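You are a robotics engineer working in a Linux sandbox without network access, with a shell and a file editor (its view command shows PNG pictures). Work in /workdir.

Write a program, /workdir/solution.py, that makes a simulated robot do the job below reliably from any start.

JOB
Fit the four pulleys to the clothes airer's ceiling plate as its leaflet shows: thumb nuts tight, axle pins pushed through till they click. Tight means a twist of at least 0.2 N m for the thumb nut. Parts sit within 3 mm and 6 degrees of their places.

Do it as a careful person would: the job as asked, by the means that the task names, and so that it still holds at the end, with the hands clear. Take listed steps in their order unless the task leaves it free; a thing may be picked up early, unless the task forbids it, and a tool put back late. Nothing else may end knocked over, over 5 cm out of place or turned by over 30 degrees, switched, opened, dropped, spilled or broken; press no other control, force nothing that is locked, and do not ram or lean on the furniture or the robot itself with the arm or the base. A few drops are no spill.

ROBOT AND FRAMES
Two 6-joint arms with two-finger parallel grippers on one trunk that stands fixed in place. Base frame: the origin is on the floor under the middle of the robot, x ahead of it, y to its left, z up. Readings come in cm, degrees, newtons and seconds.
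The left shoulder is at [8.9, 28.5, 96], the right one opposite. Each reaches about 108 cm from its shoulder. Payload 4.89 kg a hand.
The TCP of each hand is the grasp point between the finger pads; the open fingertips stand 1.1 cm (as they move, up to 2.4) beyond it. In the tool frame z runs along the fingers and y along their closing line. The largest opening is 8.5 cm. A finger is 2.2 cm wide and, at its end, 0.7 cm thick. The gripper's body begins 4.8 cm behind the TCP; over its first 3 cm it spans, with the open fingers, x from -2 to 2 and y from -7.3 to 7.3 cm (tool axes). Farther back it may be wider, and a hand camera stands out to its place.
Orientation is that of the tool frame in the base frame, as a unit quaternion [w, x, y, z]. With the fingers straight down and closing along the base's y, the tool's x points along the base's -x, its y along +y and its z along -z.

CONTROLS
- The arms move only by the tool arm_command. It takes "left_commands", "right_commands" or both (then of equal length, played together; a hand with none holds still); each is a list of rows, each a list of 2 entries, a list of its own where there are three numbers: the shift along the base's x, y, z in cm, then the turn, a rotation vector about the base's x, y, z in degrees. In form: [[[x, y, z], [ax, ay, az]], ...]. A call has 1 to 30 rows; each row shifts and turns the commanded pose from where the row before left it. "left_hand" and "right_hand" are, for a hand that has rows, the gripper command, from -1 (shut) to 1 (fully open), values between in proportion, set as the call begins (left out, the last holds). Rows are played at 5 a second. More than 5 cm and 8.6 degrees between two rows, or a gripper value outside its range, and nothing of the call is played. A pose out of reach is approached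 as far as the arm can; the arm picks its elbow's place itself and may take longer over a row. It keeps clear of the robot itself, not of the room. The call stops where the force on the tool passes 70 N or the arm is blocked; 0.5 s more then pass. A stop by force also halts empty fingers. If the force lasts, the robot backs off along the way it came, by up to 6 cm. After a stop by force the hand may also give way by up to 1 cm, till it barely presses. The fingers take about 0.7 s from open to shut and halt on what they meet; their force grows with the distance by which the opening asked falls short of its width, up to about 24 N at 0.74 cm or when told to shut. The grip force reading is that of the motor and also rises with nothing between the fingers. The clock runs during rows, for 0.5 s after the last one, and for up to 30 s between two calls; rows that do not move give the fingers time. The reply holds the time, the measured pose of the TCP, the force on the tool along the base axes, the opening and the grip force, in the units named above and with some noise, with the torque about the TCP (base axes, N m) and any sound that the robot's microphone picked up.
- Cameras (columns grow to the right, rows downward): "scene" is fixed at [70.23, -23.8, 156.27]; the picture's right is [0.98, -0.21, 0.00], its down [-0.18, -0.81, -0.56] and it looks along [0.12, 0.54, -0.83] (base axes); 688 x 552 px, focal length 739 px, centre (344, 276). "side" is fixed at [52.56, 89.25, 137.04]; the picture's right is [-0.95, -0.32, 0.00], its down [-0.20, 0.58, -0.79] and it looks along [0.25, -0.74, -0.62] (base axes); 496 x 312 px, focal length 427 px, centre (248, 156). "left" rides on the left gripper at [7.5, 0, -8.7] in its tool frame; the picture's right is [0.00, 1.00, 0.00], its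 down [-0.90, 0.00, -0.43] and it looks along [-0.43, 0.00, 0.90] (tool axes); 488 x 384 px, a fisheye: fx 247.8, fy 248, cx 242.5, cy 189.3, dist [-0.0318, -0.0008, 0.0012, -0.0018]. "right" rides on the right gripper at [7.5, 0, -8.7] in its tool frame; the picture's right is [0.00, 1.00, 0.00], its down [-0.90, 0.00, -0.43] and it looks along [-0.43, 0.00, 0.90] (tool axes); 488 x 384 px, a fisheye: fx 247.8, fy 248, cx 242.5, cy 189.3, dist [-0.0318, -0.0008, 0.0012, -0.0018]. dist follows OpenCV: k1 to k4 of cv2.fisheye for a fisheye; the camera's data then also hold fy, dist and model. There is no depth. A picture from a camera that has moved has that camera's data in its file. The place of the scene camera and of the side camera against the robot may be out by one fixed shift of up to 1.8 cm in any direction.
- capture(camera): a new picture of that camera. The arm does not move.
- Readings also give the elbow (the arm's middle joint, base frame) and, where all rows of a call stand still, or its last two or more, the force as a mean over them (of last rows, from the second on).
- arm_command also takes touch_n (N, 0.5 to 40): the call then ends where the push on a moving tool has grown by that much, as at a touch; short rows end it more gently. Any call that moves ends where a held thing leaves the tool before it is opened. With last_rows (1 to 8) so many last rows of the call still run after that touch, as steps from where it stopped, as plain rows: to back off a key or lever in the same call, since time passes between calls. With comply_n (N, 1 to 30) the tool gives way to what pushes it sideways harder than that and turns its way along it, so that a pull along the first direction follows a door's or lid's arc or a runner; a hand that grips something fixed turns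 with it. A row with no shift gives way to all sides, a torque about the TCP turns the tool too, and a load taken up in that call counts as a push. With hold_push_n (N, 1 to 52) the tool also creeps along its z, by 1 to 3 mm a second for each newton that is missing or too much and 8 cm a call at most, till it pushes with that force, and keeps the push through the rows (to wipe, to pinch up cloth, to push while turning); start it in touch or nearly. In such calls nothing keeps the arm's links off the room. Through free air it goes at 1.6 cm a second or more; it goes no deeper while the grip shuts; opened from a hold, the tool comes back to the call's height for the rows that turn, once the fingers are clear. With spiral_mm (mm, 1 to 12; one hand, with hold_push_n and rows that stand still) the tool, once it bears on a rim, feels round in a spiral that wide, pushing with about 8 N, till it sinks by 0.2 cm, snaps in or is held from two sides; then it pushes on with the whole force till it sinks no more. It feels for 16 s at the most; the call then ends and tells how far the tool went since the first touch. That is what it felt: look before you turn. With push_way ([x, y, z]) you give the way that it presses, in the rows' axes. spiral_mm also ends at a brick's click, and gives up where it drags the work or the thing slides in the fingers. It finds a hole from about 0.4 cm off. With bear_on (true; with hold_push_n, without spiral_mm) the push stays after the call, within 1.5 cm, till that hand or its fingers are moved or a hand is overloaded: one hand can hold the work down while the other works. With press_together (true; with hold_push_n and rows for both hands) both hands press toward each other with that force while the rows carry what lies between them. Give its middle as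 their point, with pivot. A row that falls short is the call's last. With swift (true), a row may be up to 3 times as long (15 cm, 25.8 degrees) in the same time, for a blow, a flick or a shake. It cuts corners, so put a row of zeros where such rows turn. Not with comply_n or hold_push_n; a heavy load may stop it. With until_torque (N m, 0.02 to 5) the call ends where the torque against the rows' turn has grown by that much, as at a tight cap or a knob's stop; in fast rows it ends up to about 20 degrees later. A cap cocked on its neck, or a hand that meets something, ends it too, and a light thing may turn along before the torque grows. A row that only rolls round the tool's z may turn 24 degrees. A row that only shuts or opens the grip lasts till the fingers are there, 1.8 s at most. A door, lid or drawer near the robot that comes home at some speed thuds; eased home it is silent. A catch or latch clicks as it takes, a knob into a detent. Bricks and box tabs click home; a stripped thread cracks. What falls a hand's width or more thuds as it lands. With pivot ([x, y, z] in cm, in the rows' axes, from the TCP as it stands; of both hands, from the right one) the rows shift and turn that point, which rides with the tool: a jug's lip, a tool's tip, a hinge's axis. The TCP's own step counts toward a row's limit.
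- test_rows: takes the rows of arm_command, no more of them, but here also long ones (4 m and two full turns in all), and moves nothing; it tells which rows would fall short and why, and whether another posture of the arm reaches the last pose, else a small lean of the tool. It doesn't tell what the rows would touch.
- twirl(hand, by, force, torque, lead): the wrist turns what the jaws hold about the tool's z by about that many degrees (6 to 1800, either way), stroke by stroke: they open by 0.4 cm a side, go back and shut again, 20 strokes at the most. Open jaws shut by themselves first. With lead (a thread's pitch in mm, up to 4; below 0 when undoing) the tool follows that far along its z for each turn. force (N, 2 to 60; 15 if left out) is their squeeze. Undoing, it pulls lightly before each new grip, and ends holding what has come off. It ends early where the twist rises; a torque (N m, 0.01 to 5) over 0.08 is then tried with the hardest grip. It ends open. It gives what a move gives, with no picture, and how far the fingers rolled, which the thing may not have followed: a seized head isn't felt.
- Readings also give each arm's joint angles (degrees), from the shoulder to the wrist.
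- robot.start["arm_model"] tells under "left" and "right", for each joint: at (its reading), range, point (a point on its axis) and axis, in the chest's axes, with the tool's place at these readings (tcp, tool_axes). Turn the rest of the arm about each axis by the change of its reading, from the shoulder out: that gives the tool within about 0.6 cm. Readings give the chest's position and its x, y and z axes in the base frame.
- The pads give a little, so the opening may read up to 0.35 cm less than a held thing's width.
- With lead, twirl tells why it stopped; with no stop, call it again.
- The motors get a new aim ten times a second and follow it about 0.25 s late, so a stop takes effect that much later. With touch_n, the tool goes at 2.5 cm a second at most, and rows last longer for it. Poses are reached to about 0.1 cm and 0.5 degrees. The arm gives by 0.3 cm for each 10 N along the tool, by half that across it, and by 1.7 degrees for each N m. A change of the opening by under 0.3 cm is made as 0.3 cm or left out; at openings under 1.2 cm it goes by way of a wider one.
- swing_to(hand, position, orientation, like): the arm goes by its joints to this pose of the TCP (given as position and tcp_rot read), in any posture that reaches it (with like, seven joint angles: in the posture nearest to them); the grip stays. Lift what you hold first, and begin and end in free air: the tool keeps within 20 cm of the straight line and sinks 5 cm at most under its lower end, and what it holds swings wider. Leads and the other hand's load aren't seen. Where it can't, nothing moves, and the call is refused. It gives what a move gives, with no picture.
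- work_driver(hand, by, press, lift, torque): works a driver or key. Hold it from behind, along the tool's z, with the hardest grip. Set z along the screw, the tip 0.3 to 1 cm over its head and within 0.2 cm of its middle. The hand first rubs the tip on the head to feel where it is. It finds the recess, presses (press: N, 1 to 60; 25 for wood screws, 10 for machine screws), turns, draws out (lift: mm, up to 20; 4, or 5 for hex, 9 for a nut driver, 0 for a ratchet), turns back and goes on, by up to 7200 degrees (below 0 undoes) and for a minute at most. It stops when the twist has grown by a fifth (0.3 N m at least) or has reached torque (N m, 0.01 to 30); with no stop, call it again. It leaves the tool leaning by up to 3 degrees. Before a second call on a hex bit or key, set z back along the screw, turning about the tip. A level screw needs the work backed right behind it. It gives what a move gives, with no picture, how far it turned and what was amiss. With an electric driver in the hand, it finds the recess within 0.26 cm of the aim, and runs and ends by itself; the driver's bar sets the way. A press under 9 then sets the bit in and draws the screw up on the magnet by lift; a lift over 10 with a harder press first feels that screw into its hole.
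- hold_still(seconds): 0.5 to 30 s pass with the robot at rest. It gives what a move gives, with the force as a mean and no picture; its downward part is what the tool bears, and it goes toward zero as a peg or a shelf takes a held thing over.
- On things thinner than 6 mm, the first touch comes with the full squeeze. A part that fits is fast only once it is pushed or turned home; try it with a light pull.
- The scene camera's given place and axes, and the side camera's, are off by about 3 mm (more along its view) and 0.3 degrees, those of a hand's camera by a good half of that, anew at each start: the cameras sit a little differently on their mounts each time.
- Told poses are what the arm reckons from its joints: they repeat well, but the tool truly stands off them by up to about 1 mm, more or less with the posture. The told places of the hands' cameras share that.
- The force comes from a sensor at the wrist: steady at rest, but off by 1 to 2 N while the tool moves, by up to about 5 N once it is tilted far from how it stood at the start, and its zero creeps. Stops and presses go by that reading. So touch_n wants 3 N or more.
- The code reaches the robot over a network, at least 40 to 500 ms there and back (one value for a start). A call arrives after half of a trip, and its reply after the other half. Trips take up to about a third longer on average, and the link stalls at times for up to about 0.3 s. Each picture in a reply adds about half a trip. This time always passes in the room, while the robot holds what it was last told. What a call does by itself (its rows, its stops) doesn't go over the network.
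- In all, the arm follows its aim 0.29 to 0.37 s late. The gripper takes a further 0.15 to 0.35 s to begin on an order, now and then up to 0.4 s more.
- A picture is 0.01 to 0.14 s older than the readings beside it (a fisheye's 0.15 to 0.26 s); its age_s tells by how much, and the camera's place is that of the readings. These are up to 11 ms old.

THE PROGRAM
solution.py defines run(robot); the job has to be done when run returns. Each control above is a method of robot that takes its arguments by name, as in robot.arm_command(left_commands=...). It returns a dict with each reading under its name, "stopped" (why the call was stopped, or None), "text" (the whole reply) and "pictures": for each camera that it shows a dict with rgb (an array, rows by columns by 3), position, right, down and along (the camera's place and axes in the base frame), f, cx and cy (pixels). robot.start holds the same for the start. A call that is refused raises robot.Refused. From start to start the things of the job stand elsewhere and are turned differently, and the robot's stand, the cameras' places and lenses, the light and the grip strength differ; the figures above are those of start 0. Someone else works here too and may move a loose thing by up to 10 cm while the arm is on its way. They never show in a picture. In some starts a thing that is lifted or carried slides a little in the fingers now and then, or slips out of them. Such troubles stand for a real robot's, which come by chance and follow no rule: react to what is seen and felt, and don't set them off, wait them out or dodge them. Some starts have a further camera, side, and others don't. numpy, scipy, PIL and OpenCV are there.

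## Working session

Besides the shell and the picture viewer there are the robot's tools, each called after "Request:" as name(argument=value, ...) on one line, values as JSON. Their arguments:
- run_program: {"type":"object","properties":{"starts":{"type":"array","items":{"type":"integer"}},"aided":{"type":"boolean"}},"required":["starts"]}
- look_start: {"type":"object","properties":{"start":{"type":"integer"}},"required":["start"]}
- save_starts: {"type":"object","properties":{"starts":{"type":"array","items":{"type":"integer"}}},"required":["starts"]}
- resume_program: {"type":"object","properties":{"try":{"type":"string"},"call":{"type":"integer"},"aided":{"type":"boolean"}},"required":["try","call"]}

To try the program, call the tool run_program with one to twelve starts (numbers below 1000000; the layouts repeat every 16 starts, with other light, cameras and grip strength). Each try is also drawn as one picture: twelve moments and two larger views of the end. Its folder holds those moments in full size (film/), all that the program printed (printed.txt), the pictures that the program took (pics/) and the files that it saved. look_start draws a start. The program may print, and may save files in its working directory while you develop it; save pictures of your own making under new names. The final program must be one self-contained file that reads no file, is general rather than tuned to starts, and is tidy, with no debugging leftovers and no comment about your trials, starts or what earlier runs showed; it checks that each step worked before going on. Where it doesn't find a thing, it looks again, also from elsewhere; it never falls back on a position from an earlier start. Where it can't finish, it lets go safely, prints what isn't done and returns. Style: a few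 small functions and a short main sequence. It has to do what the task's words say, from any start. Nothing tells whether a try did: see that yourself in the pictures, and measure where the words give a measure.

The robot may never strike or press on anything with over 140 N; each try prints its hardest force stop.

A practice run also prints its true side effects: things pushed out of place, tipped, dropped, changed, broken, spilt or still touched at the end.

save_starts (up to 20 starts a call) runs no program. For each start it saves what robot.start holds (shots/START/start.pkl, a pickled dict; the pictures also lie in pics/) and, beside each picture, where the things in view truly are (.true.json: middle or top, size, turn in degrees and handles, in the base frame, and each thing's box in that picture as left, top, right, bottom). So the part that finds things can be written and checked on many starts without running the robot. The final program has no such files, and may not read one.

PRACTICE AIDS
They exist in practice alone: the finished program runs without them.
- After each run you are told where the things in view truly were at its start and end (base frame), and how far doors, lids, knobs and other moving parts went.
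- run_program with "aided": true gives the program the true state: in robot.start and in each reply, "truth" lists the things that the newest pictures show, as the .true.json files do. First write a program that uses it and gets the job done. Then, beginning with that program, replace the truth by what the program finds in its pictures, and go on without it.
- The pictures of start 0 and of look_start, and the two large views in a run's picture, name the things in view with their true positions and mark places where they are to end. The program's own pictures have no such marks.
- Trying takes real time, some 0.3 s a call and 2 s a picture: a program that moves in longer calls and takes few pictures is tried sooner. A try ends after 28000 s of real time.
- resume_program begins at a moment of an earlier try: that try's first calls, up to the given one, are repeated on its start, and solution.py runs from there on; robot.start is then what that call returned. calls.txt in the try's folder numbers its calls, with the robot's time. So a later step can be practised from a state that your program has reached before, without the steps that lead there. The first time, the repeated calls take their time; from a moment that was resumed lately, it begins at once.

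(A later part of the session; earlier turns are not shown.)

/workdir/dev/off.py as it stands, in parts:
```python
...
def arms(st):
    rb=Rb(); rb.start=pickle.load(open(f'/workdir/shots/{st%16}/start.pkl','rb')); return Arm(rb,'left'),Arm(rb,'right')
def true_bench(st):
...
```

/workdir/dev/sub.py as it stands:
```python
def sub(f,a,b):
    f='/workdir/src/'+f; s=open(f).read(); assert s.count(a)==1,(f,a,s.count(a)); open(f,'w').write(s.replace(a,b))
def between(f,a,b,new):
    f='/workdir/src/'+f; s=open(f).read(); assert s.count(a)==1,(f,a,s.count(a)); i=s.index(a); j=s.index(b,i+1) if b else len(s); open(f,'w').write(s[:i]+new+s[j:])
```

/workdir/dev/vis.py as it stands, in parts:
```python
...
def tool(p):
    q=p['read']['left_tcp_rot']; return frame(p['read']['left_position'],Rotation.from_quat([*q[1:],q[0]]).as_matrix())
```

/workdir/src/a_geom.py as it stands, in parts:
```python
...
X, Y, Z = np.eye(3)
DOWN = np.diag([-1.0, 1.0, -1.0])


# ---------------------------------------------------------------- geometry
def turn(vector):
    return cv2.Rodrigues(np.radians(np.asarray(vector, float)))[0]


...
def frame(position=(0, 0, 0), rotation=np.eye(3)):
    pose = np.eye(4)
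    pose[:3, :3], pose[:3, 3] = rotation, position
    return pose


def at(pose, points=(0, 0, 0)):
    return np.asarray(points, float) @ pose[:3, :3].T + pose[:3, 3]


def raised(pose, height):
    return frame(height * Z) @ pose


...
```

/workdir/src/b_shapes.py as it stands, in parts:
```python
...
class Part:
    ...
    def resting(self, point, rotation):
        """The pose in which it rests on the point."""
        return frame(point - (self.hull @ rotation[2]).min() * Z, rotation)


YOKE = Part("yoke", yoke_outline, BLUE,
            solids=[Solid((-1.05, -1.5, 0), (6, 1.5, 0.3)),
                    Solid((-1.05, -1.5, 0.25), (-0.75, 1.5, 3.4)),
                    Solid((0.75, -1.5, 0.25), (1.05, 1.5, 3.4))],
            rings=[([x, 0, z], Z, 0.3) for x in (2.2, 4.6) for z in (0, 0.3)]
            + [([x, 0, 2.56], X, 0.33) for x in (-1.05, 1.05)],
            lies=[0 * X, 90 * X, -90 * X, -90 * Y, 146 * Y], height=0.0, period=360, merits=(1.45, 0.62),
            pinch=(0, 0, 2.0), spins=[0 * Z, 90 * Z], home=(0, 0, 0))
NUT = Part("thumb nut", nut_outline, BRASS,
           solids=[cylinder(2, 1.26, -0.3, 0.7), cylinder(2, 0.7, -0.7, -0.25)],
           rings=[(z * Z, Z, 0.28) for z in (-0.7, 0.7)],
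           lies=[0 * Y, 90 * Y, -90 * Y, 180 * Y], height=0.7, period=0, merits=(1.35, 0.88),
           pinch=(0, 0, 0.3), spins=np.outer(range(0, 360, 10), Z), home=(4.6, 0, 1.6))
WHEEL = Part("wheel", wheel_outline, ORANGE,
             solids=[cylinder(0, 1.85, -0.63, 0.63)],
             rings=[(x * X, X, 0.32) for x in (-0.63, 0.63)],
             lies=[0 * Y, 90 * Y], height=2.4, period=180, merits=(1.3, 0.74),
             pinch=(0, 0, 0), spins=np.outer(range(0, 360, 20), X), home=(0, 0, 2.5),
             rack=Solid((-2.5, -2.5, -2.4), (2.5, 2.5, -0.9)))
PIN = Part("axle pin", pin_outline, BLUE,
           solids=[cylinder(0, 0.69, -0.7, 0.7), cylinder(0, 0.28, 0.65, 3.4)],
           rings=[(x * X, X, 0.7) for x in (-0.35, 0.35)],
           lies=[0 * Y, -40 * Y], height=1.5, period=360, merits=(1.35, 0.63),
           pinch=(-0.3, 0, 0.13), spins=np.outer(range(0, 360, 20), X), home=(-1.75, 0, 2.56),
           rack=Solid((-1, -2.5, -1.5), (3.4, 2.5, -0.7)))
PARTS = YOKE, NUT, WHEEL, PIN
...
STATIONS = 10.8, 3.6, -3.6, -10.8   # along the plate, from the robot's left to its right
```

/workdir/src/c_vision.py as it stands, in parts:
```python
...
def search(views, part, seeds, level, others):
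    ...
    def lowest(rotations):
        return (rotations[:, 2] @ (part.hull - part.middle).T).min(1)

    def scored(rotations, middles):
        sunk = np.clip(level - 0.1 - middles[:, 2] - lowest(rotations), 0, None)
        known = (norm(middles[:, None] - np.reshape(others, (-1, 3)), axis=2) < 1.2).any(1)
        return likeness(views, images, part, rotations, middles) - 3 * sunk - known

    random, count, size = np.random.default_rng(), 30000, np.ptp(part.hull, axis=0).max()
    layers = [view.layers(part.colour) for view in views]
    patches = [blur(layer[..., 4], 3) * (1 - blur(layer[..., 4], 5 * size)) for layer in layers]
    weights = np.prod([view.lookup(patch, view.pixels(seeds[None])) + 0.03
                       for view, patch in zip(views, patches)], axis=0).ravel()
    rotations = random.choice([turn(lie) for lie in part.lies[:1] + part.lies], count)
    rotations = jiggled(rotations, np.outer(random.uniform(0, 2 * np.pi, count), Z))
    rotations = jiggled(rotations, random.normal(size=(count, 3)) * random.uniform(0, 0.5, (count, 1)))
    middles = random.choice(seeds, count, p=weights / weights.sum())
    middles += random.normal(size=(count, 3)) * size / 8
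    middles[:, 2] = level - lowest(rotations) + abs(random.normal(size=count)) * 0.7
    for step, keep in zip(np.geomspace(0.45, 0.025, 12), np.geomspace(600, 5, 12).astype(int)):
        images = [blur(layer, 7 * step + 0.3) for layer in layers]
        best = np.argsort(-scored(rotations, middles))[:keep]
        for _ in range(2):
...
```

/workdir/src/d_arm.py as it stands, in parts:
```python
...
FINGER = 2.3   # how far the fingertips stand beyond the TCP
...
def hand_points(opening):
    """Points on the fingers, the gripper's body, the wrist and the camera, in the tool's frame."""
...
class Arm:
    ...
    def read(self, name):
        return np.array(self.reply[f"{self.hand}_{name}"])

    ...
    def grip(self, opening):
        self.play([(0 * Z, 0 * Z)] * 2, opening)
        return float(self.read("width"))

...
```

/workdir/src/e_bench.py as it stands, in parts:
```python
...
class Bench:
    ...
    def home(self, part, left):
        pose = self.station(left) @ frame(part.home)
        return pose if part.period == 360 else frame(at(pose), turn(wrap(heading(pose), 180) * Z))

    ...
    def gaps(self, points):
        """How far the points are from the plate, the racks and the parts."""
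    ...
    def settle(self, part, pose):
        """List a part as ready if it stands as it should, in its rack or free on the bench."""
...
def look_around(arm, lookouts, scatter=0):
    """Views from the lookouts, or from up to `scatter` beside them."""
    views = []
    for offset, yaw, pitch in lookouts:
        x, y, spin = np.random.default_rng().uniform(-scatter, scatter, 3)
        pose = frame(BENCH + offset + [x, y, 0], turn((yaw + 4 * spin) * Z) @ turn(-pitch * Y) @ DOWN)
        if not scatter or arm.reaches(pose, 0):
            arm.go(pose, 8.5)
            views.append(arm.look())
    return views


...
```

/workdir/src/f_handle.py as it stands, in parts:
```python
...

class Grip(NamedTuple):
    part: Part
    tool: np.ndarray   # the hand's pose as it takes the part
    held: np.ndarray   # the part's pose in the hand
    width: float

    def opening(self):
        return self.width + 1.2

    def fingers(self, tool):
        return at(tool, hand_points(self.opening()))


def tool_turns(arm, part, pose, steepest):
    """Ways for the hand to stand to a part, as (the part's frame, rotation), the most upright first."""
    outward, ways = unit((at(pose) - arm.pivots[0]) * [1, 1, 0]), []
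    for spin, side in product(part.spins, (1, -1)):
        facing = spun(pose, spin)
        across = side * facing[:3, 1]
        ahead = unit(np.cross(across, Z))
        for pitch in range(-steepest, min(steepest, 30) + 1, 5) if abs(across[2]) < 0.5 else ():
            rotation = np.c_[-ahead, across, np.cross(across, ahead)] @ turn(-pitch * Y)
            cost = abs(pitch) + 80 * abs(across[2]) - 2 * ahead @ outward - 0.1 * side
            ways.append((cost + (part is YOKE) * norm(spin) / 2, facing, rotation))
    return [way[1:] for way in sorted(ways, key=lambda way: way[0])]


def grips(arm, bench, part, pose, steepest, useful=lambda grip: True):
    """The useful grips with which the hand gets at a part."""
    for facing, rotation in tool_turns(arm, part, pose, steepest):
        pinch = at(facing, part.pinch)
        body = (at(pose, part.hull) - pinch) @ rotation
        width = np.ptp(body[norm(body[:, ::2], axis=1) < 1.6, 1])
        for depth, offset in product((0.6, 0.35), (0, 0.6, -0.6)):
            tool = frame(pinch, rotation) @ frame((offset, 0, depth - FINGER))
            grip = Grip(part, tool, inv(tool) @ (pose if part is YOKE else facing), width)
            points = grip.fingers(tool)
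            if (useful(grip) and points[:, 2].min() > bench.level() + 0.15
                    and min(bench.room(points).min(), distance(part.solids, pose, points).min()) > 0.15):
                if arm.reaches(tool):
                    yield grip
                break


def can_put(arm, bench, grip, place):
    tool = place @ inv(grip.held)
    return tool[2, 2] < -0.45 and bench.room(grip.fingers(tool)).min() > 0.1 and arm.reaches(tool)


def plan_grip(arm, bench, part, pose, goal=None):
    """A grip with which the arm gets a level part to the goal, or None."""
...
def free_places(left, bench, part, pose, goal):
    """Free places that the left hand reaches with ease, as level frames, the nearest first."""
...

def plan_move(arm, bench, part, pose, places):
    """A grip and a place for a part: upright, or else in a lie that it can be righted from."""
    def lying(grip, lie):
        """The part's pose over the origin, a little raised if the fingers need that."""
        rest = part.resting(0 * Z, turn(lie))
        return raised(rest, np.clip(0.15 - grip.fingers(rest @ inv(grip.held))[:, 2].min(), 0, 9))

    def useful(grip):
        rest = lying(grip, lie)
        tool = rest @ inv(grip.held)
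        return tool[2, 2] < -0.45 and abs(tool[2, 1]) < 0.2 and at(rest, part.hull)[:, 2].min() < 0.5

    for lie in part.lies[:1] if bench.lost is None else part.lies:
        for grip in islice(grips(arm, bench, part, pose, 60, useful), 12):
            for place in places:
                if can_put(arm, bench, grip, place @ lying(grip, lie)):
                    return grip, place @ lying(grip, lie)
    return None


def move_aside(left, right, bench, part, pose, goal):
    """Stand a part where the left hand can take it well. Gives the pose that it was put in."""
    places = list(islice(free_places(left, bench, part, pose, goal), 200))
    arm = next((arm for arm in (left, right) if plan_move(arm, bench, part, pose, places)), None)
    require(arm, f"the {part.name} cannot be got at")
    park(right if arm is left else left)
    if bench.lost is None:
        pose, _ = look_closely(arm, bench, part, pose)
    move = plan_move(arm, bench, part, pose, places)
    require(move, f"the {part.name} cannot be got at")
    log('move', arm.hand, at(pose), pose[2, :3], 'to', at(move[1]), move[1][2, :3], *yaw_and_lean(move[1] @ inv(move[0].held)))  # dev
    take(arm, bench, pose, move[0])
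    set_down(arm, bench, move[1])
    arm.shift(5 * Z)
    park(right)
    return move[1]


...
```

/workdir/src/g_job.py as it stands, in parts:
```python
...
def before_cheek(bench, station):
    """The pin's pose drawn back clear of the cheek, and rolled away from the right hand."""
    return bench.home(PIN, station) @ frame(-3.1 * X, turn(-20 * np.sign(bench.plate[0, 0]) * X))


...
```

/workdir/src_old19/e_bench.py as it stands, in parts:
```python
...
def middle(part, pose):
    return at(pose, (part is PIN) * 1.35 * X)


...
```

```bash
cd /workdir/dev; nproc; cat > u4.py <<'E'
# righting plans for parts in all lies, at random places
from off import *
from multiprocessing import Pool
def one(a):
    st,k,li,seed=a; rng=np.random.default_rng(seed)
    L,R=arms(st); b=true_bench(st); part=PARTS[k]
    for p in PARTS[:k]:
        b.loose[p]=[]; b.fitted|={(p,s) for s in STATIONS}
    src=b.loose[part].pop(rng.integers(4)); station=STATIONS[rng.integers(4)]
    goal=before_cheek(b,station) if part is PIN else b.home(part,station)
    for _ in range(500):
        t=rng.uniform(); pt=at(src)*t+at(goal)*(1-t)+rng.normal(size=3)*5; pt[2]=72
        pose=part.resting(0*Z,turn(rng.uniform(0,360)*Z)@turn(part.lies[li])); pose[:3,3]+=pt
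        if b.gaps(at(pose,part.hull)).min()>0.3: break
    out=[at(pose)[:2].round()]; t0=time.time(); b.lost=at(pose,part.middle)
    for n in range(5):
        b.settle(part,pose)
        if b.lost is None and plan_grip(L,b,part,b.loose[part][-1],goal): return (part.name,li,n,st,out,time.time()-t0)
        if b.lost is None: pose=b.loose[part].pop()
        m=choose(L,R,b,part,pose,goal)
        if not m: return (part.name,li,-1,st,out,time.time()-t0)
        pose=m[1].copy(); pose[2,3]-=at(pose,part.hull)[:,2].min()-72; b.lost=at(pose,part.middle); out.append((at(pose)[:2].round(),pose[2,:3].round(1)))
    return (part.name,li,9,st,out,time.time()-t0)
def choose(L,R,b,part,pose,goal):
    places=list(islice(free_places(L,b,part,pose,goal),200))
    for arm in (L,R):
        m=plan_move(arm,b,part,pose,places)
        if m: return m
if len(sys.argv)>3: exec(open(sys.argv[3]).read())
if __name__=='__main__':
    N=int(sys.argv[2]); ks=[int(c) for c in sys.argv[1]]
    jobs=[(s%16,k,li,s*100+li) for k in ks for li in range(1,len(PARTS[k].lies)) for s in range(N)]
    res={}
    with Pool(os.cpu_count()) as P:
        for r in P.imap(one,jobs):
            res.setdefault(r[:2],[]).append((r[2],round(r[5])))
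            if r[2] in (-1,9): print(r[:4],*r[4][:3],flush=True)
    for k,v in res.items(): print(k,[x[0] for x in v],'max s',max(x[1] for x in v))
E
OMP_NUM_THREADS=1 timeout 560 python u4.py 2 32
```

```text
2
('wheel', 1, 9, 0) [71. 33.] (array([71., 33.]), array([-1.,  0.,  0.])) (array([71., 33.]), array([-1.,  0.,  0.]))
('wheel', 1, 9, 1) [66. 32.] (array([66., 32.]), array([-1.,  0.,  0.])) (array([66., 32.]), array([-1.,  0.,  0.]))
('wheel', 1, 9, 2) [75. 25.] (array([73., 25.]), array([-1.,  0.,  0.])) (array([73., 25.]), array([-1.,  0.,  0.]))
('wheel', 1, 9, 3) [66. 34.] (array([70., 10.]), array([-1.,  0.,  0.])) (array([70., 10.]), array([-1.,  0.,  0.]))
('wheel', 1, 9, 4) [72. 22.] (array([72., 18.]), array([-1.,  0.,  0.])) (array([72., 18.]), array([-1.,  0.,  0.]))
('wheel', 1, 9, 5) [83. 32.] (array([83., 32.]), array([-1.,  0.,  0.])) (array([83., 32.]), array([-1.,  0.,  0.]))
('wheel', 1, 9, 6) [75. 44.] (array([73., 44.]), array([-1.,  0.,  0.])) (array([73., 44.]), array([-1.,  0.,  0.]))
('wheel', 1, 9, 7) [71. 21.] (array([71., 21.]), array([-1.,  0.,  0.])) (array([71., 21.]), array([-1.,  0.,  0.]))
('wheel', 1, 9, 8) [88. 30.] (array([86., 30.]), array([-1.,  0.,  0.])) (array([86., 30.]), array([-1.,  0.,  0.]))
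('wheel', 1, 9, 9) [76. 51.] (array([80., 39.]), array([-1.,  0.,  0.])) (array([80., 39.]), array([-1.,  0.,  0.]))
('wheel', 1, 9, 10) [81. 31.] (array([81., 31.]), array([-1.,  0.,  0.])) (array([81., 31.]), array([-1.,  0.,  0.]))
('wheel', 1, 9, 11) [69. 17.] (array([69., 17.]), array([-1.,  0.,  0.])) (array([69., 17.]), array([-1.,  0.,  0.]))
('wheel', 1, 9, 12) [86. 31.] (array([86., 31.]), array([-1.,  0.,  0.])) (array([86., 31.]), array([-1.,  0.,  0.]))
('wheel', 1, 9, 13) [71. 34.] (array([71., 34.]), array([-1.,  0.,  0.])) (array([71., 34.]), array([-1.,  0.,  0.]))
('wheel', 1, 9, 14) [86. 38.] (array([86., 38.]), array([-1.,  0.,  0.])) (array([86., 38.]), array([-1.,  0.,  0.]))
('wheel', 1, 9, 15) [85. 38.] (array([85., 38.]), array([-1.,  0.,  0.])) (array([85., 38.]), array([-1.,  0.,  0.]))
('wheel', 1, 9, 0) [70. 53.] (array([86., 41.]), array([-1.,  0.,  0.])) (array([86., 41.]), array([-1.,  0.,  0.]))
('wheel', 1, 9, 1) [88. 37.] (array([88., 37.]), array([-1.,  0.,  0.])) (array([88., 37.]), array([-1.,  0.,  0.]))
('wheel', 1, 9, 2) [89. 35.] (array([91., 33.]), array([-1.,  0.,  0.])) (array([91., 33.]), array([-1.,  0.,  0.]))
('wheel', 1, 9, 3) [81. 44.] (array([95., 32.]), array([-1.,  0.,  0.])) (array([95., 32.]), array([-1.,  0.,  0.]))
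('wheel', 1, 9, 4) [66. 37.] (array([72., 19.]), array([-1.,  0.,  0.])) (array([72., 19.]), array([-1.,  0.,  0.]))
('wheel', 1, 9, 5) [91. 35.] (array([91., 33.]), array([-1.,  0.,  0.])) (array([91., 33.]), array([-1.,  0.,  0.]))
('wheel', 1, 9, 6) [69. 38.] (array([69., 38.]), array([-1.,  0.,  0.])) (array([69., 38.]), array([-1.,  0.,  0.]))
('wheel', 1, 9, 7) [72. 59.] (array([86., 49.]), array([-1.,  0.,  0.])) (array([86., 49.]), array([-1.,  0.,  0.]))
('wheel', 1, 9, 8) [65. 22.] (array([65., 24.]), array([-1.,  0.,  0.])) (array([65., 24.]), array([-1.,  0.,  0.]))
('wheel', 1, 9, 9) [81. 32.] (array([81., 34.]), array([-1.,  0.,  0.])) (array([81., 34.]), array([-1.,  0.,  0.]))
('wheel', 1, 9, 10) [60. 32.] (array([60., 32.]), array([-1.,  0.,  0.])) (array([60., 32.]), array([-1.,  0.,  0.]))
('wheel', 1, 9, 11) [68. 44.] (array([68., 44.]), array([-1.,  0.,  0.])) (array([68., 44.]), array([-1.,  0.,  0.]))
('wheel', 1, 9, 12) [81. 35.] (array([83., 35.]), array([-1.,  0.,  0.])) (array([83., 35.]), array([-1.,  0.,  0.]))
('wheel', 1, 9, 13) [79. 46.] (array([71., 34.]), array([-1.,  0.,  0.])) (array([71., 34.]), array([-1.,  0.,  0.]))
('wheel', 1, 9, 14) [71. 31.] (array([69., 31.]), array([-1.,  0.,  0.])) (array([69., 31.]), array([-1.,  0.,  0.]))
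('wheel', 1, 9, 15) [72. 51.] (array([84., 39.]), array([-1.,  0.,  0.])) (array([84., 39.]), array([-1.,  0.,  0.]))
('wheel', 1) [9, 9, 9, 9, 9, 9, 9, 9, 9, 9, 9, 9, 9, 9, 9, 9, 9, 9, 9, 9, 9, 9, 9, 9, 9, 9, 9, 9, 9, 9, 9, 9] max s 11
```

```bash
cd /workdir/dev; cat > u5.py <<'E'
from off import *
L,R=arms(2); b=true_bench(2); part=WHEEL; b.loose[YOKE]=[]; b.loose[NUT]=[]
pose=part.resting(np.array([62,40,72.]),turn(90*Y)); b.lost=at(pose); goal=b.home(WHEEL,3.6)
places=list(islice(free_places(L,b,part,pose,goal),200))
lie=0*Y
def lying(grip):
    rest = part.resting(0 * Z, turn(lie))
    return raised(rest, np.clip(0.15 - grip.fingers(rest @ inv(grip.held))[:, 2].min(), 0, 9))
n=0
for g in grips(L,b,part,pose,60):
    rest=lying(g); tool=rest@inv(g.held)
    if tool[2,2]<-0.3:
        print(np.round(g.tool[2,:3],2),at(g.held),np.round(tool[2,:3],2),round(at(rest,part.hull)[:,2].min(),2), sum(can_put(L,b,g,p@rest) for p in places[:16])); n+=1
    if n>40: break
E
python u5.py
```

```text
(no output)
```

```bash
cd /workdir/dev; cat >> u5.py <<'E'
import collections
c=collections.Counter()
for g in grips(L,b,part,pose,60):
    rest=lying(g); tool=rest@inv(g.held)
    c[(round(g.tool[2,0],2),round(g.tool[2,2],2),round(tool[2,0],2),round(tool[2,2],2))]+=1
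for k,v in c.items(): print(k,v)
for facing,rot in tool_turns(L,part,pose,60)[::40]:
    tool=frame(at(facing),rot)@frame((0,0,0.35-FINGER)); print(np.round(rot[2],2), at(tool,hand_points(4.9))[:,2].min().round(2))
E
python u5.py
```

```text
(np.float64(0.0), np.float64(-1.0), np.float64(-1.0), np.float64(-0.0)) 18
(np.float64(0.0), np.float64(-1.0), np.float64(1.0), np.float64(0.0)) 18
(np.float64(0.09), np.float64(-1.0), np.float64(-1.0), np.float64(-0.09)) 18
(np.float64(-0.09), np.float64(-1.0), np.float64(-1.0), np.float64(0.09)) 18
(np.float64(0.09), np.float64(-1.0), np.float64(1.0), np.float64(0.09)) 18
(np.float64(-0.09), np.float64(-1.0), np.float64(1.0), np.float64(-0.09)) 18
(np.float64(0.17), np.float64(-0.98), np.float64(-0.98), np.float64(-0.17)) 18
(np.float64(-0.17), np.float64(-0.98), np.float64(-0.98), np.float64(0.17)) 18
(np.float64(0.17), np.float64(-0.98), np.float64(0.98), np.float64(0.17)) 18
(np.float64(-0.17), np.float64(-0.98), np.float64(0.98), np.float64(-0.17)) 18
(np.float64(0.26), np.float64(-0.97), np.float64(-0.97), np.float64(-0.26)) 18
(np.float64(-0.26), np.float64(-0.97), np.float64(-0.97), np.float64(0.26)) 18
(np.float64(0.26), np.float64(-0.97), np.float64(0.97), np.float64(0.26)) 18
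(np.float64(-0.26), np.float64(-0.97), np.float64(0.97), np.float64(-0.26)) 18
[ 0.  0. -1.] 72.28
[ 0.09 -0.   -1.  ] 72.19
[ 0.09  0.   -1.  ] 72.19
[ 0.17  0.   -0.98] 72.09
[ 0.17  0.   -0.98] 72.09
[ 0.26  0.   -0.97] 72.01
[ 0.26  0.   -0.97] 72.01
[ 0.34  0.   -0.94] 71.92
[ 0.34 -0.   -0.94] 71.92
[ 0.42  0.   -0.91] 71.85
[ 0.5  -0.   -0.87] 71.78
[ 0.5   0.   -0.87] 71.78
[ 0.57  0.   -0.82] 71.71
[ 0.64  0.   -0.77] 71.65
[ 0.71  0.   -0.71] 71.6
[ 0.77  0.   -0.64] 71.56
[ 0.82  0.   -0.57] 71.53
[ 0.87  0.   -0.5 ] 71.5
```

```bash
cd /workdir/dev; (OMP_NUM_THREADS=1 python u2.py 0 > /tmp/u2a0.txt & OMP_NUM_THREADS=1 python u2.py 1 > /tmp/u2a1.txt; wait); cp -r ../src ../src_old21; python - <<'E'
from sub import *
sub('f_handle.py',"for depth, offset in product((0.6, 0.35), (0, 0.6, -0.6)):","for depth, offset in (*product((0.6, 0.35), (0, 0.6, -0.6)), (0.35, 0.8), (0.35, -0.8)):")
E
(OMP_NUM_THREADS=1 python u2.py 0 > /tmp/u2b0.txt & OMP_NUM_THREADS=1 python u2.py 1 > /tmp/u2b1.txt; wait); cat /tmp/u2a?.txt | sed 's/ [0-9]*$//' > /tmp/a; cat /tmp/u2b?.txt | sed 's/ [0-9]*$//' > /tmp/b; diff /tmp/a /tmp/b; OMP_NUM_THREADS=1 timeout 400 python u4.py 2 32
```

```text
('wheel', 1) [1, 1, 1, 1, 1, 1, 1, 1, 1, 1, 1, 1, 1, 1, 1, 1, 1, 1, 1, 1, 1, 1, 1, 1, 1, 1, 1, 1, 1, 1, 1, 1] max s 2
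```

```bash
cd /workdir/dev; OMP_NUM_THREADS=1 timeout 570 python u4.py 013 16
```

```text
('yoke', 1, 9, 3) [102.  30.] (array([98., 28.]), array([0., 1., 0.])) (array([98., 28.]), array([0., 1., 0.]))
('yoke', 1, 9, 6) [99. 32.] (array([91., 32.]), array([0., 1., 0.])) (array([91., 32.]), array([0., 1., 0.]))
('yoke', 1, -1, 7) [85. 46.]
('yoke', 1, 9, 12) [90. 10.] (array([90., 10.]), array([0., 1., 0.])) (array([90., 10.]), array([0., 1., 0.]))
('yoke', 2, -1, 3) [80.  3.]
('yoke', 2, 9, 5) [88. 34.] (array([90., 34.]), array([ 0., -1.,  0.])) (array([90., 34.]), array([ 0., -1.,  0.]))
('yoke', 2, -1, 7) [88. 52.]
('yoke', 2, 9, 11) [92. 34.] (array([88., 34.]), array([ 0., -1.,  0.])) (array([88., 34.]), array([ 0., -1.,  0.]))
('yoke', 2, 9, 13) [97. 22.] (array([93., 24.]), array([ 0., -1.,  0.])) (array([93., 24.]), array([ 0., -1.,  0.]))
('yoke', 3, 9, 0) [97. 17.] (array([97., 17.]), array([1., 0., 0.])) (array([97., 17.]), array([1., 0., 0.]))
('yoke', 3, -1, 13) [71. 15.]
('yoke', 3, -1, 14) [70. 26.]
('yoke', 4, 9, 0) [89. 15.] (array([89., 15.]), array([-0.6,  0. , -0.8])) (array([89., 15.]), array([-0.6,  0. , -0.8]))
('yoke', 4, 9, 1) [89. 16.] (array([91., 16.]), array([-0.6,  0. , -0.8])) (array([91., 16.]), array([-0.6,  0. , -0.8]))
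('yoke', 4, -1, 2) [101.  18.]
('yoke', 4, 9, 3) [88. -3.] (array([94.,  7.]), array([-0.6,  0. , -0.8])) (array([94.,  7.]), array([-0.6,  0. , -0.8]))
('yoke', 4, 9, 4) [92.  4.] (array([88.,  6.]), array([-0.6,  0. , -0.8])) (array([88.,  6.]), array([-0.6,  0. , -0.8]))
('yoke', 4, 9, 5) [74. 16.] (array([74., 10.]), array([-0.6,  0. , -0.8])) (array([74., 10.]), array([-0.6,  0. , -0.8]))
('yoke', 4, 9, 6) [74. 35.] (array([74., 35.]), array([-0.6,  0. , -0.8])) (array([74., 35.]), array([-0.6,  0. , -0.8]))
('yoke', 4, 9, 7) [90. 30.] (array([90., 30.]), array([-0.6,  0. , -0.8])) (array([90., 30.]), array([-0.6,  0. , -0.8]))
('yoke', 4, 9, 8) [94. 22.] (array([88., 22.]), array([-0.6,  0. , -0.8])) (array([88., 22.]), array([-0.6,  0. , -0.8]))
('yoke', 4, 9, 9) [89.  5.] (array([87.,  9.]), array([-0.6,  0. , -0.8])) (array([87.,  9.]), array([-0.6,  0. , -0.8]))
('yoke', 4, 9, 10) [79. 13.] (array([79., 13.]), array([-0.6,  0. , -0.8])) (array([79., 13.]), array([-0.6,  0. , -0.8]))
('yoke', 4, 9, 11) [67. 44.] (array([67., 44.]), array([-0.6,  0. , -0.8])) (array([67., 44.]), array([-0.6,  0. , -0.8]))
('yoke', 4, 9, 12) [83. 15.] (array([83., 15.]), array([-0.6,  0. , -0.8])) (array([83., 15.]), array([-0.6,  0. , -0.8]))
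('yoke', 4, 9, 13) [92.  2.] (array([90.,  4.]), array([-0.6,  0. , -0.8])) (array([90.,  4.]), array([-0.6,  0. , -0.8]))
('yoke', 4, 9, 14) [84. -1.] (array([86.,  9.]), array([-0.6,  0. , -0.8])) (array([86.,  9.]), array([-0.6,  0. , -0.8]))
('yoke', 4, 9, 15) [93. 13.] (array([89., 11.]), array([-0.6,  0. , -0.8])) (array([89., 11.]), array([-0.6,  0. , -0.8]))
('thumb nut', 1, 9, 5) [90. -3.] (array([90., -3.]), array([-1.,  0.,  0.])) (array([90., -3.]), array([-1.,  0.,  0.]))
('thumb nut', 1, 9, 9) [85.  3.] (array([85.,  5.]), array([-1.,  0.,  0.])) (array([85.,  5.]), array([-1.,  0.,  0.]))
('thumb nut', 1, -1, 11) [67. 10.]
('thumb nut', 2, -1, 0) [73.  8.]
('thumb nut', 2, -1, 5) [72.  8.]
('thumb nut', 2, 9, 6) [87. 17.] (array([89., 17.]), array([-1.,  0.,  0.])) (array([89., 17.]), array([-1.,  0.,  0.]))
('thumb nut', 2, 9, 9) [88. 11.] (array([86., 11.]), array([-1.,  0.,  0.])) (array([86., 11.]), array([-1.,  0.,  0.]))
('thumb nut', 2, -1, 12) [58. 11.]
('thumb nut', 3, -1, 0) [78.  5.]
('thumb nut', 3, -1, 1) [66. 24.]
('thumb nut', 3, -1, 2) [72. 12.]
('thumb nut', 3, -1, 3) [80. 20.]
('thumb nut', 3, -1, 4) [68.  6.]
('thumb nut', 3, -1, 5) [70. 13.]
('thumb nut', 3, -1, 6) [84. 10.]
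('thumb nut', 3, -1, 7) [88. 23.]
('thumb nut', 3, -1, 8) [77.  1.]
('thumb nut', 3, -1, 9) [71.  9.]
('thumb nut', 3, -1, 10) [56. 12.]
('thumb nut', 3, -1, 11) [69. 30.]
('thumb nut', 3, -1, 12) [82.  1.]
('thumb nut', 3, -1, 13) [72. 15.]
('thumb nut', 3, -1, 14) [72. 31.]
('thumb nut', 3, -1, 15) [63.  9.]
('axle pin', 1, -1, 0) [69. 20.]
('axle pin', 1, -1, 4) [74. 28.]
('axle pin', 1, -1, 11) [61. 29.]
('yoke', 1) [1, 1, 1, 9, 1, 1, 9, -1, 2, 2, 2, 1, 9, 1, 1, 1] max s 5
('yoke', 2) [1, 1, 1, -1, 2, 9, 1, -1, 1, 2, 1, 9, 1, 9, 1, 1] max s 7
('yoke', 3) [9, 2, 2, 1, 2, 1, 2, 1, 1, 2, 1, 2, 1, -1, -1, 2] max s 7
('yoke', 4) [9, 9, -1, 9, 9, 9, 9, 9, 9, 9, 9, 9, 9, 9, 9, 9] max s 9
('thumb nut', 1) [1, 1, 1, 1, 1, 9, 1, 1, 1, 9, 1, -1, 1, 1, 1, 1] max s 17
('thumb nut', 2) [-1, 1, 2, 1, 1, -1, 9, 1, 1, 9, 1, 1, -1, 2, 1, 1] max s 11
('thumb nut', 3) [-1, -1, -1, -1, -1, -1, -1, -1, -1, -1, -1, -1, -1, -1, -1, -1] max s 22
('axle pin', 1) [-1, 1, 1, 1, -1, 1, 1, 1, 1, 1, 1, -1, 1, 1, 1, 1] max s 5
```

```bash
cd /workdir/dev; python - <<'E'
from sub import *
sub('f_handle.py',"for depth, offset in (*product((0.6, 0.35), (0, 0.6, -0.6)), (0.35, 0.8), (0.35, -0.8)):","for depth, offset in product(*hold):")
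sub('f_handle.py','''def grips(arm, bench, part, pose, steepest, useful=lambda grip: True):''','''def grips(arm, bench, part, pose, steepest, useful, hold=FIRM):''')
sub('f_handle.py','''class Grip(NamedTuple):''','''# How deep a part may lie between the fingertips, and how far off their middle.
FIRM = (0.6, 0.35), (0, 0.6, -0.6)
SLIGHT = (0.35, 0.1), (0, 0.8, -0.8)


class Grip(NamedTuple):''')
sub('f_handle.py','abs(across[2]) < 0.5','abs(across[2]) < 0.6')
between('f_handle.py','def plan_move(','def move_aside(','''def moves(arm, bench, part, pose, lie, places):
    """Ways to lay a part down in the given lie, as (grip, pose)."""
    def lying(grip):
        """The part's pose over the origin, a little raised if the fingers need that."""
        rest = part.resting(0 * Z, turn(lie))
        return raised(rest, np.clip(0.15 - grip.fingers(rest @ inv(grip.held))[:, 2].min(), 0, 9))

    def useful(grip):
        rest = lying(grip)
        tool = rest @ inv(grip.held)
        return tool[2, 2] < -0.45 and abs(tool[2, 1]) < 0.2 and at(rest, part.hull)[:, 2].min() < 0.5

    for hold in (FIRM, SLIGHT):
        for grip in islice(grips(arm, bench, part, pose, 60, useful, hold), 12):
            for place in places:
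                if can_put(arm, bench, grip, place @ lying(grip)):
                    yield grip, place @ lying(grip)


def plan_move(arm, bench, part, pose, places):
    """A grip and a pose for a part: upright, or else one that it can be righted from, or else any."""
    def righting(pose):
        return next(moves(arm, bench, part, pose, part.lies[0], places[:96]), None)

    if (move := righting(pose)) or bench.lost is None:
        return move
    others = [move for lie in part.lies[1:] for move in
              islice(moves(arm, bench, part, pose, lie, RANDOM.permutation(places)), 3)]
    return next((move for move in others if righting(move[1])), others and others[RANDOM.integers(len(others))])


''')
sub('a_geom.py','DOWN = np.diag([-1.0, 1.0, -1.0])\n','DOWN = np.diag([-1.0, 1.0, -1.0])\nRANDOM = np.random.default_rng()\n')
sub('e_bench.py','np.random.default_rng().uniform','RANDOM.uniform')
s=open('/workdir/src/c_vision.py').read()
s=s.replace("random, count, size = np.random.default_rng(), 30000, np.ptp","count, size = 30000, np.ptp").replace(" random."," RANDOM.").replace("(random.","(RANDOM.")
open('/workdir/src/c_vision.py','w').write(s)
E
grep -n "random\|RANDOM" ../src/*.py | cut -c1-170; sed -i 's/places\[:96\]/places/' ../src/f_handle.py; OMP_NUM_THREADS=1 timeout 570 python u4.py 013 16
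```

```text
../src/a_geom.py:21:RANDOM = np.random.default_rng()
../src/b_shapes.py:144:SIGHTS = unit(np.random.default_rng(0).normal(size=(500, 3)))
../src/c_vision.py:193:    rotations = RANDOM.choice([turn(lie) for lie in part.lies[:1] + part.lies], count)
../src/c_vision.py:194:    rotations = jiggled(rotations, np.outer(RANDOM.uniform(0, 2 * np.pi, count), Z))
../src/c_vision.py:195:    rotations = jiggled(rotations, RANDOM.normal(size=(count, 3)) * RANDOM.uniform(0, 0.5, (count, 1)))
../src/c_vision.py:196:    middles = RANDOM.choice(seeds, count, p=weights / weights.sum())
../src/c_vision.py:197:    middles += RANDOM.normal(size=(count, 3)) * size / 8
../src/c_vision.py:198:    middles[:, 2] = level - lowest(rotations) + abs(RANDOM.normal(size=count)) * 0.7
../src/c_vision.py:204:            noise = RANDOM.normal(size=(2, brood, keep, 3)) * RANDOM.uniform(0.2, 1, (2, brood, keep, 1))
../src/e_bench.py:138:        x, y, spin = RANDOM.uniform(-scatter, scatter, 3)
../src/f_handle.py:215:              islice(moves(arm, bench, part, pose, lie, RANDOM.permutation(places)), 3)]
../src/f_handle.py:216:    return next((move for move in others if righting(move[1])), others and others[RANDOM.integers(len(others))])
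('yoke', 1, -1, 7) [85. 46.]
('yoke', 2, -1, 3) [80.  3.]
('yoke', 2, -1, 7) [88. 52.]
('yoke', 3, -1, 13) [71. 15.]
('yoke', 3, -1, 14) [70. 26.]
('yoke', 4, 9, 0) [89. 15.] (array([87., 27.]), array([-0.6,  0. , -0.8])) (array([89., 19.]), array([-0.6,  0. , -0.8]))
('yoke', 4, 9, 1) [89. 16.] (array([73.,  8.]), array([-0.6,  0. , -0.8])) (array([73., 12.]), array([-0.6,  0. , -0.8]))
('yoke', 4, -1, 2) [101.  18.]
('yoke', 4, 9, 3) [88. -3.] (array([94.,  7.]), array([-0.6,  0. , -0.8])) (array([94.,  9.]), array([-0.6,  0. , -0.8]))
('yoke', 4, 9, 4) [92.  4.] (array([92., 30.]), array([-0.6,  0. , -0.8])) (array([72., 10.]), array([-0.6,  0. , -0.8]))
('yoke', 4, 9, 5) [74. 16.] (array([90., 22.]), array([-0.6,  0. , -0.8])) (array([92., 24.]), array([-0.6,  0. , -0.8]))
('yoke', 4, 9, 6) [74. 35.] (array([74., 31.]), array([-0.6,  0. , -0.8])) (array([70., 35.]), array([-0.6,  0. , -0.8]))
('yoke', 4, 9, 7) [90. 30.] (array([92., 36.]), array([-0.6,  0. , -0.8])) (array([88., 30.]), array([-0.6,  0. , -0.8]))
('yoke', 4, 9, 8) [94. 22.] (array([66., 34.]), array([-0.6,  0. , -0.8])) (array([64., 32.]), array([-0.6,  0. , -0.8]))
('yoke', 4, 9, 9) [89.  5.] (array([75.,  3.]), array([-0.6,  0. , -0.8])) (array([85., 35.]), array([-0.6,  0. , -0.8]))
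('yoke', 4, 9, 10) [79. 13.] (array([67., -3.]), array([-0.6,  0. , -0.8])) (array([81., 11.]), array([-0.6,  0. , -0.8]))
('yoke', 4, 9, 11) [67. 44.] (array([81.,  8.]), array([-0.6,  0. , -0.8])) (array([81.,  6.]), array([-0.6,  0. , -0.8]))
('yoke', 4, 9, 12) [83. 15.] (array([87., 19.]), array([-0.6,  0. , -0.8])) (array([85., 19.]), array([-0.6,  0. , -0.8]))
('yoke', 4, 9, 13) [92.  2.] (array([74., 24.]), array([-0.6,  0. , -0.8])) (array([74., 24.]), array([-0.6,  0. , -0.8]))
('yoke', 4, 9, 14) [84. -1.] (array([66., 33.]), array([-0.6,  0. , -0.8])) (array([64.,  7.]), array([-0.6,  0. , -0.8]))
('yoke', 4, 9, 15) [93. 13.] (array([83., 13.]), array([-0.6,  0. , -0.8])) (array([67., 15.]), array([-0.6,  0. , -0.8]))
('thumb nut', 3, 9, 0) [78.  5.] (array([70., 15.]), array([-0.,  0., -1.])) (array([68., 15.]), array([-0.,  0., -1.]))
('thumb nut', 3, 9, 1) [66. 24.] (array([72., 16.]), array([-0.,  0., -1.])) (array([70., 12.]), array([-0.,  0., -1.]))
('thumb nut', 3, 9, 2) [72. 12.] (array([90., 12.]), array([-0.,  0., -1.])) (array([90., 10.]), array([-0.,  0., -1.]))
('thumb nut', 3, 9, 3) [80. 20.] (array([74.,  4.]), array([-0.,  0., -1.])) (array([76.,  6.]), array([-0.,  0., -1.]))
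('thumb nut', 3, 9, 4) [68.  6.] (array([72.,  2.]), array([-0.,  0., -1.])) (array([72.,  8.]), array([-0.,  0., -1.]))
('thumb nut', 3, 9, 5) [70. 13.] (array([68.,  7.]), array([-0.,  0., -1.])) (array([72.,  1.]), array([-0.,  0., -1.]))
```

```bash
cd /workdir/dev; cat > u5.py <<'E'
from off import *
import collections
L,R=arms(2); b=true_bench(2); b.loose[YOKE]=[]; b.loose[NUT]=[]
for part,l0,lies in ((NUT,180*Y,[90*Y,-90*Y]),(YOKE,146*Y,[90*X,-90*Y])):
    pose=part.resting(np.array([62,40,72.]),turn(l0)); b.lost=at(pose); goal=b.home(part,3.6)
    for lie in lies:
        def lying(grip):
            rest = part.resting(0 * Z, turn(lie))
            return raised(rest, np.clip(0.15 - grip.fingers(rest @ inv(grip.held))[:, 2].min(), 0, 9))
        c=collections.Counter()
        for g in grips(L,b,part,pose,60,lambda g:True,SLIGHT):
            rest=lying(g); tool=rest@inv(g.held)
            if tool[2,2]<-0.2: c[tuple(np.round([*g.tool[2,:3],*tool[2,:3],at(rest,part.hull)[:,2].min()],2).tolist())]+=1
        print(part.name,lie)
        for k,v in list(c.items())[:12]: print(k,v)
E
python u5.py
```

```text
thumb nut [ 0. 90.  0.]
(0.26, 0.0, -0.97, -0.97, 0.0, -0.26, 6.2) 35
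(-0.26, -0.0, -0.97, 0.97, -0.0, -0.26, 0.75) 35
(0.34, 0.0, -0.94, -0.94, 0.0, -0.34, 5.08) 35
(-0.34, -0.0, -0.94, 0.94, 0.0, -0.34, 0.71) 29
(0.42, 0.0, -0.91, -0.91, 0.0, -0.42, 3.92) 35
(-0.42, -0.0, -0.91, 0.91, -0.0, -0.42, 0.66) 25
(0.5, 0.0, -0.87, -0.87, 0.0, -0.5, 2.71) 35
(-0.5, -0.0, -0.87, 0.87, -0.0, -0.5, 0.59) 25
thumb nut [ -0. -90.  -0.]
(-0.26, 0.0, -0.97, 0.97, 0.0, -0.26, 0.75) 35
(0.26, -0.0, -0.97, -0.97, -0.0, -0.26, 6.2) 35
(-0.34, 0.0, -0.94, 0.94, 0.0, -0.34, 0.71) 29
(0.34, -0.0, -0.94, -0.94, -0.0, -0.34, 5.08) 35
(-0.42, 0.0, -0.91, 0.91, 0.0, -0.42, 0.66) 25
(0.42, -0.0, -0.91, -0.91, 0.0, -0.42, 3.92) 35
(-0.5, 0.0, -0.87, 0.87, 0.0, -0.5, 0.59) 25
(0.5, -0.0, -0.87, -0.87, 0.0, -0.5, 2.71) 35
yoke [90.  0.  0.]
yoke [ -0. -90.  -0.]
(0.77, 0.0, -0.64, -0.96, 0.0, -0.28, 5.49) 1
(0.82, 0.0, -0.57, -0.93, 0.0, -0.36, 4.4) 1
(0.87, 0.0, -0.5, -0.9, 0.0, -0.44, 3.28) 1
```

```bash
cd /workdir/dev; python - <<'E'
from sub import *
sub('f_handle.py',"at(rest, part.hull)[:, 2].min() < 0.5","at(rest, part.hull)[:, 2].min() < 0.7")
sub('b_shapes.py',"""            lies=[0 * X, 90 * X, -90 * X, -90 * Y, 146 * Y], height=0.0, period=360, merits=(1.45, 0.62),
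            pinch=""","""            lies=[0 * X, 90 * X, -90 * X, -90 * Y, 146 * Y, 58 * Y], height=0.0, period=360,
            merits=(1.45, 0.62), pinch=""")
E
sed -i 's/for li in range(1,len(PARTS\[k\].lies))/for li in (eval(os.environ["LI"]) if "LI" in os.environ else range(1,len(PARTS[k].lies)))/' u4.py
LI='[4]' OMP_NUM_THREADS=1 timeout 250 python u4.py 0 8; LI='[3]' OMP_NUM_THREADS=1 timeout 300 python u4.py 1 8
```

```text
('yoke', 4, -1, 2) [101.  18.]
('yoke', 4, 9, 3) [88. -3.] (array([94.,  9.]), array([-0.6,  0. , -0.8])) (array([94.,  9.]), array([-0.6,  0. , -0.8]))
('yoke', 4) [3, 2, -1, 9, 4, 2, 2, 2] max s 12
('thumb nut', 3) [2, 2, 2, 2, 2, 2, 2, 2] max s 18
```

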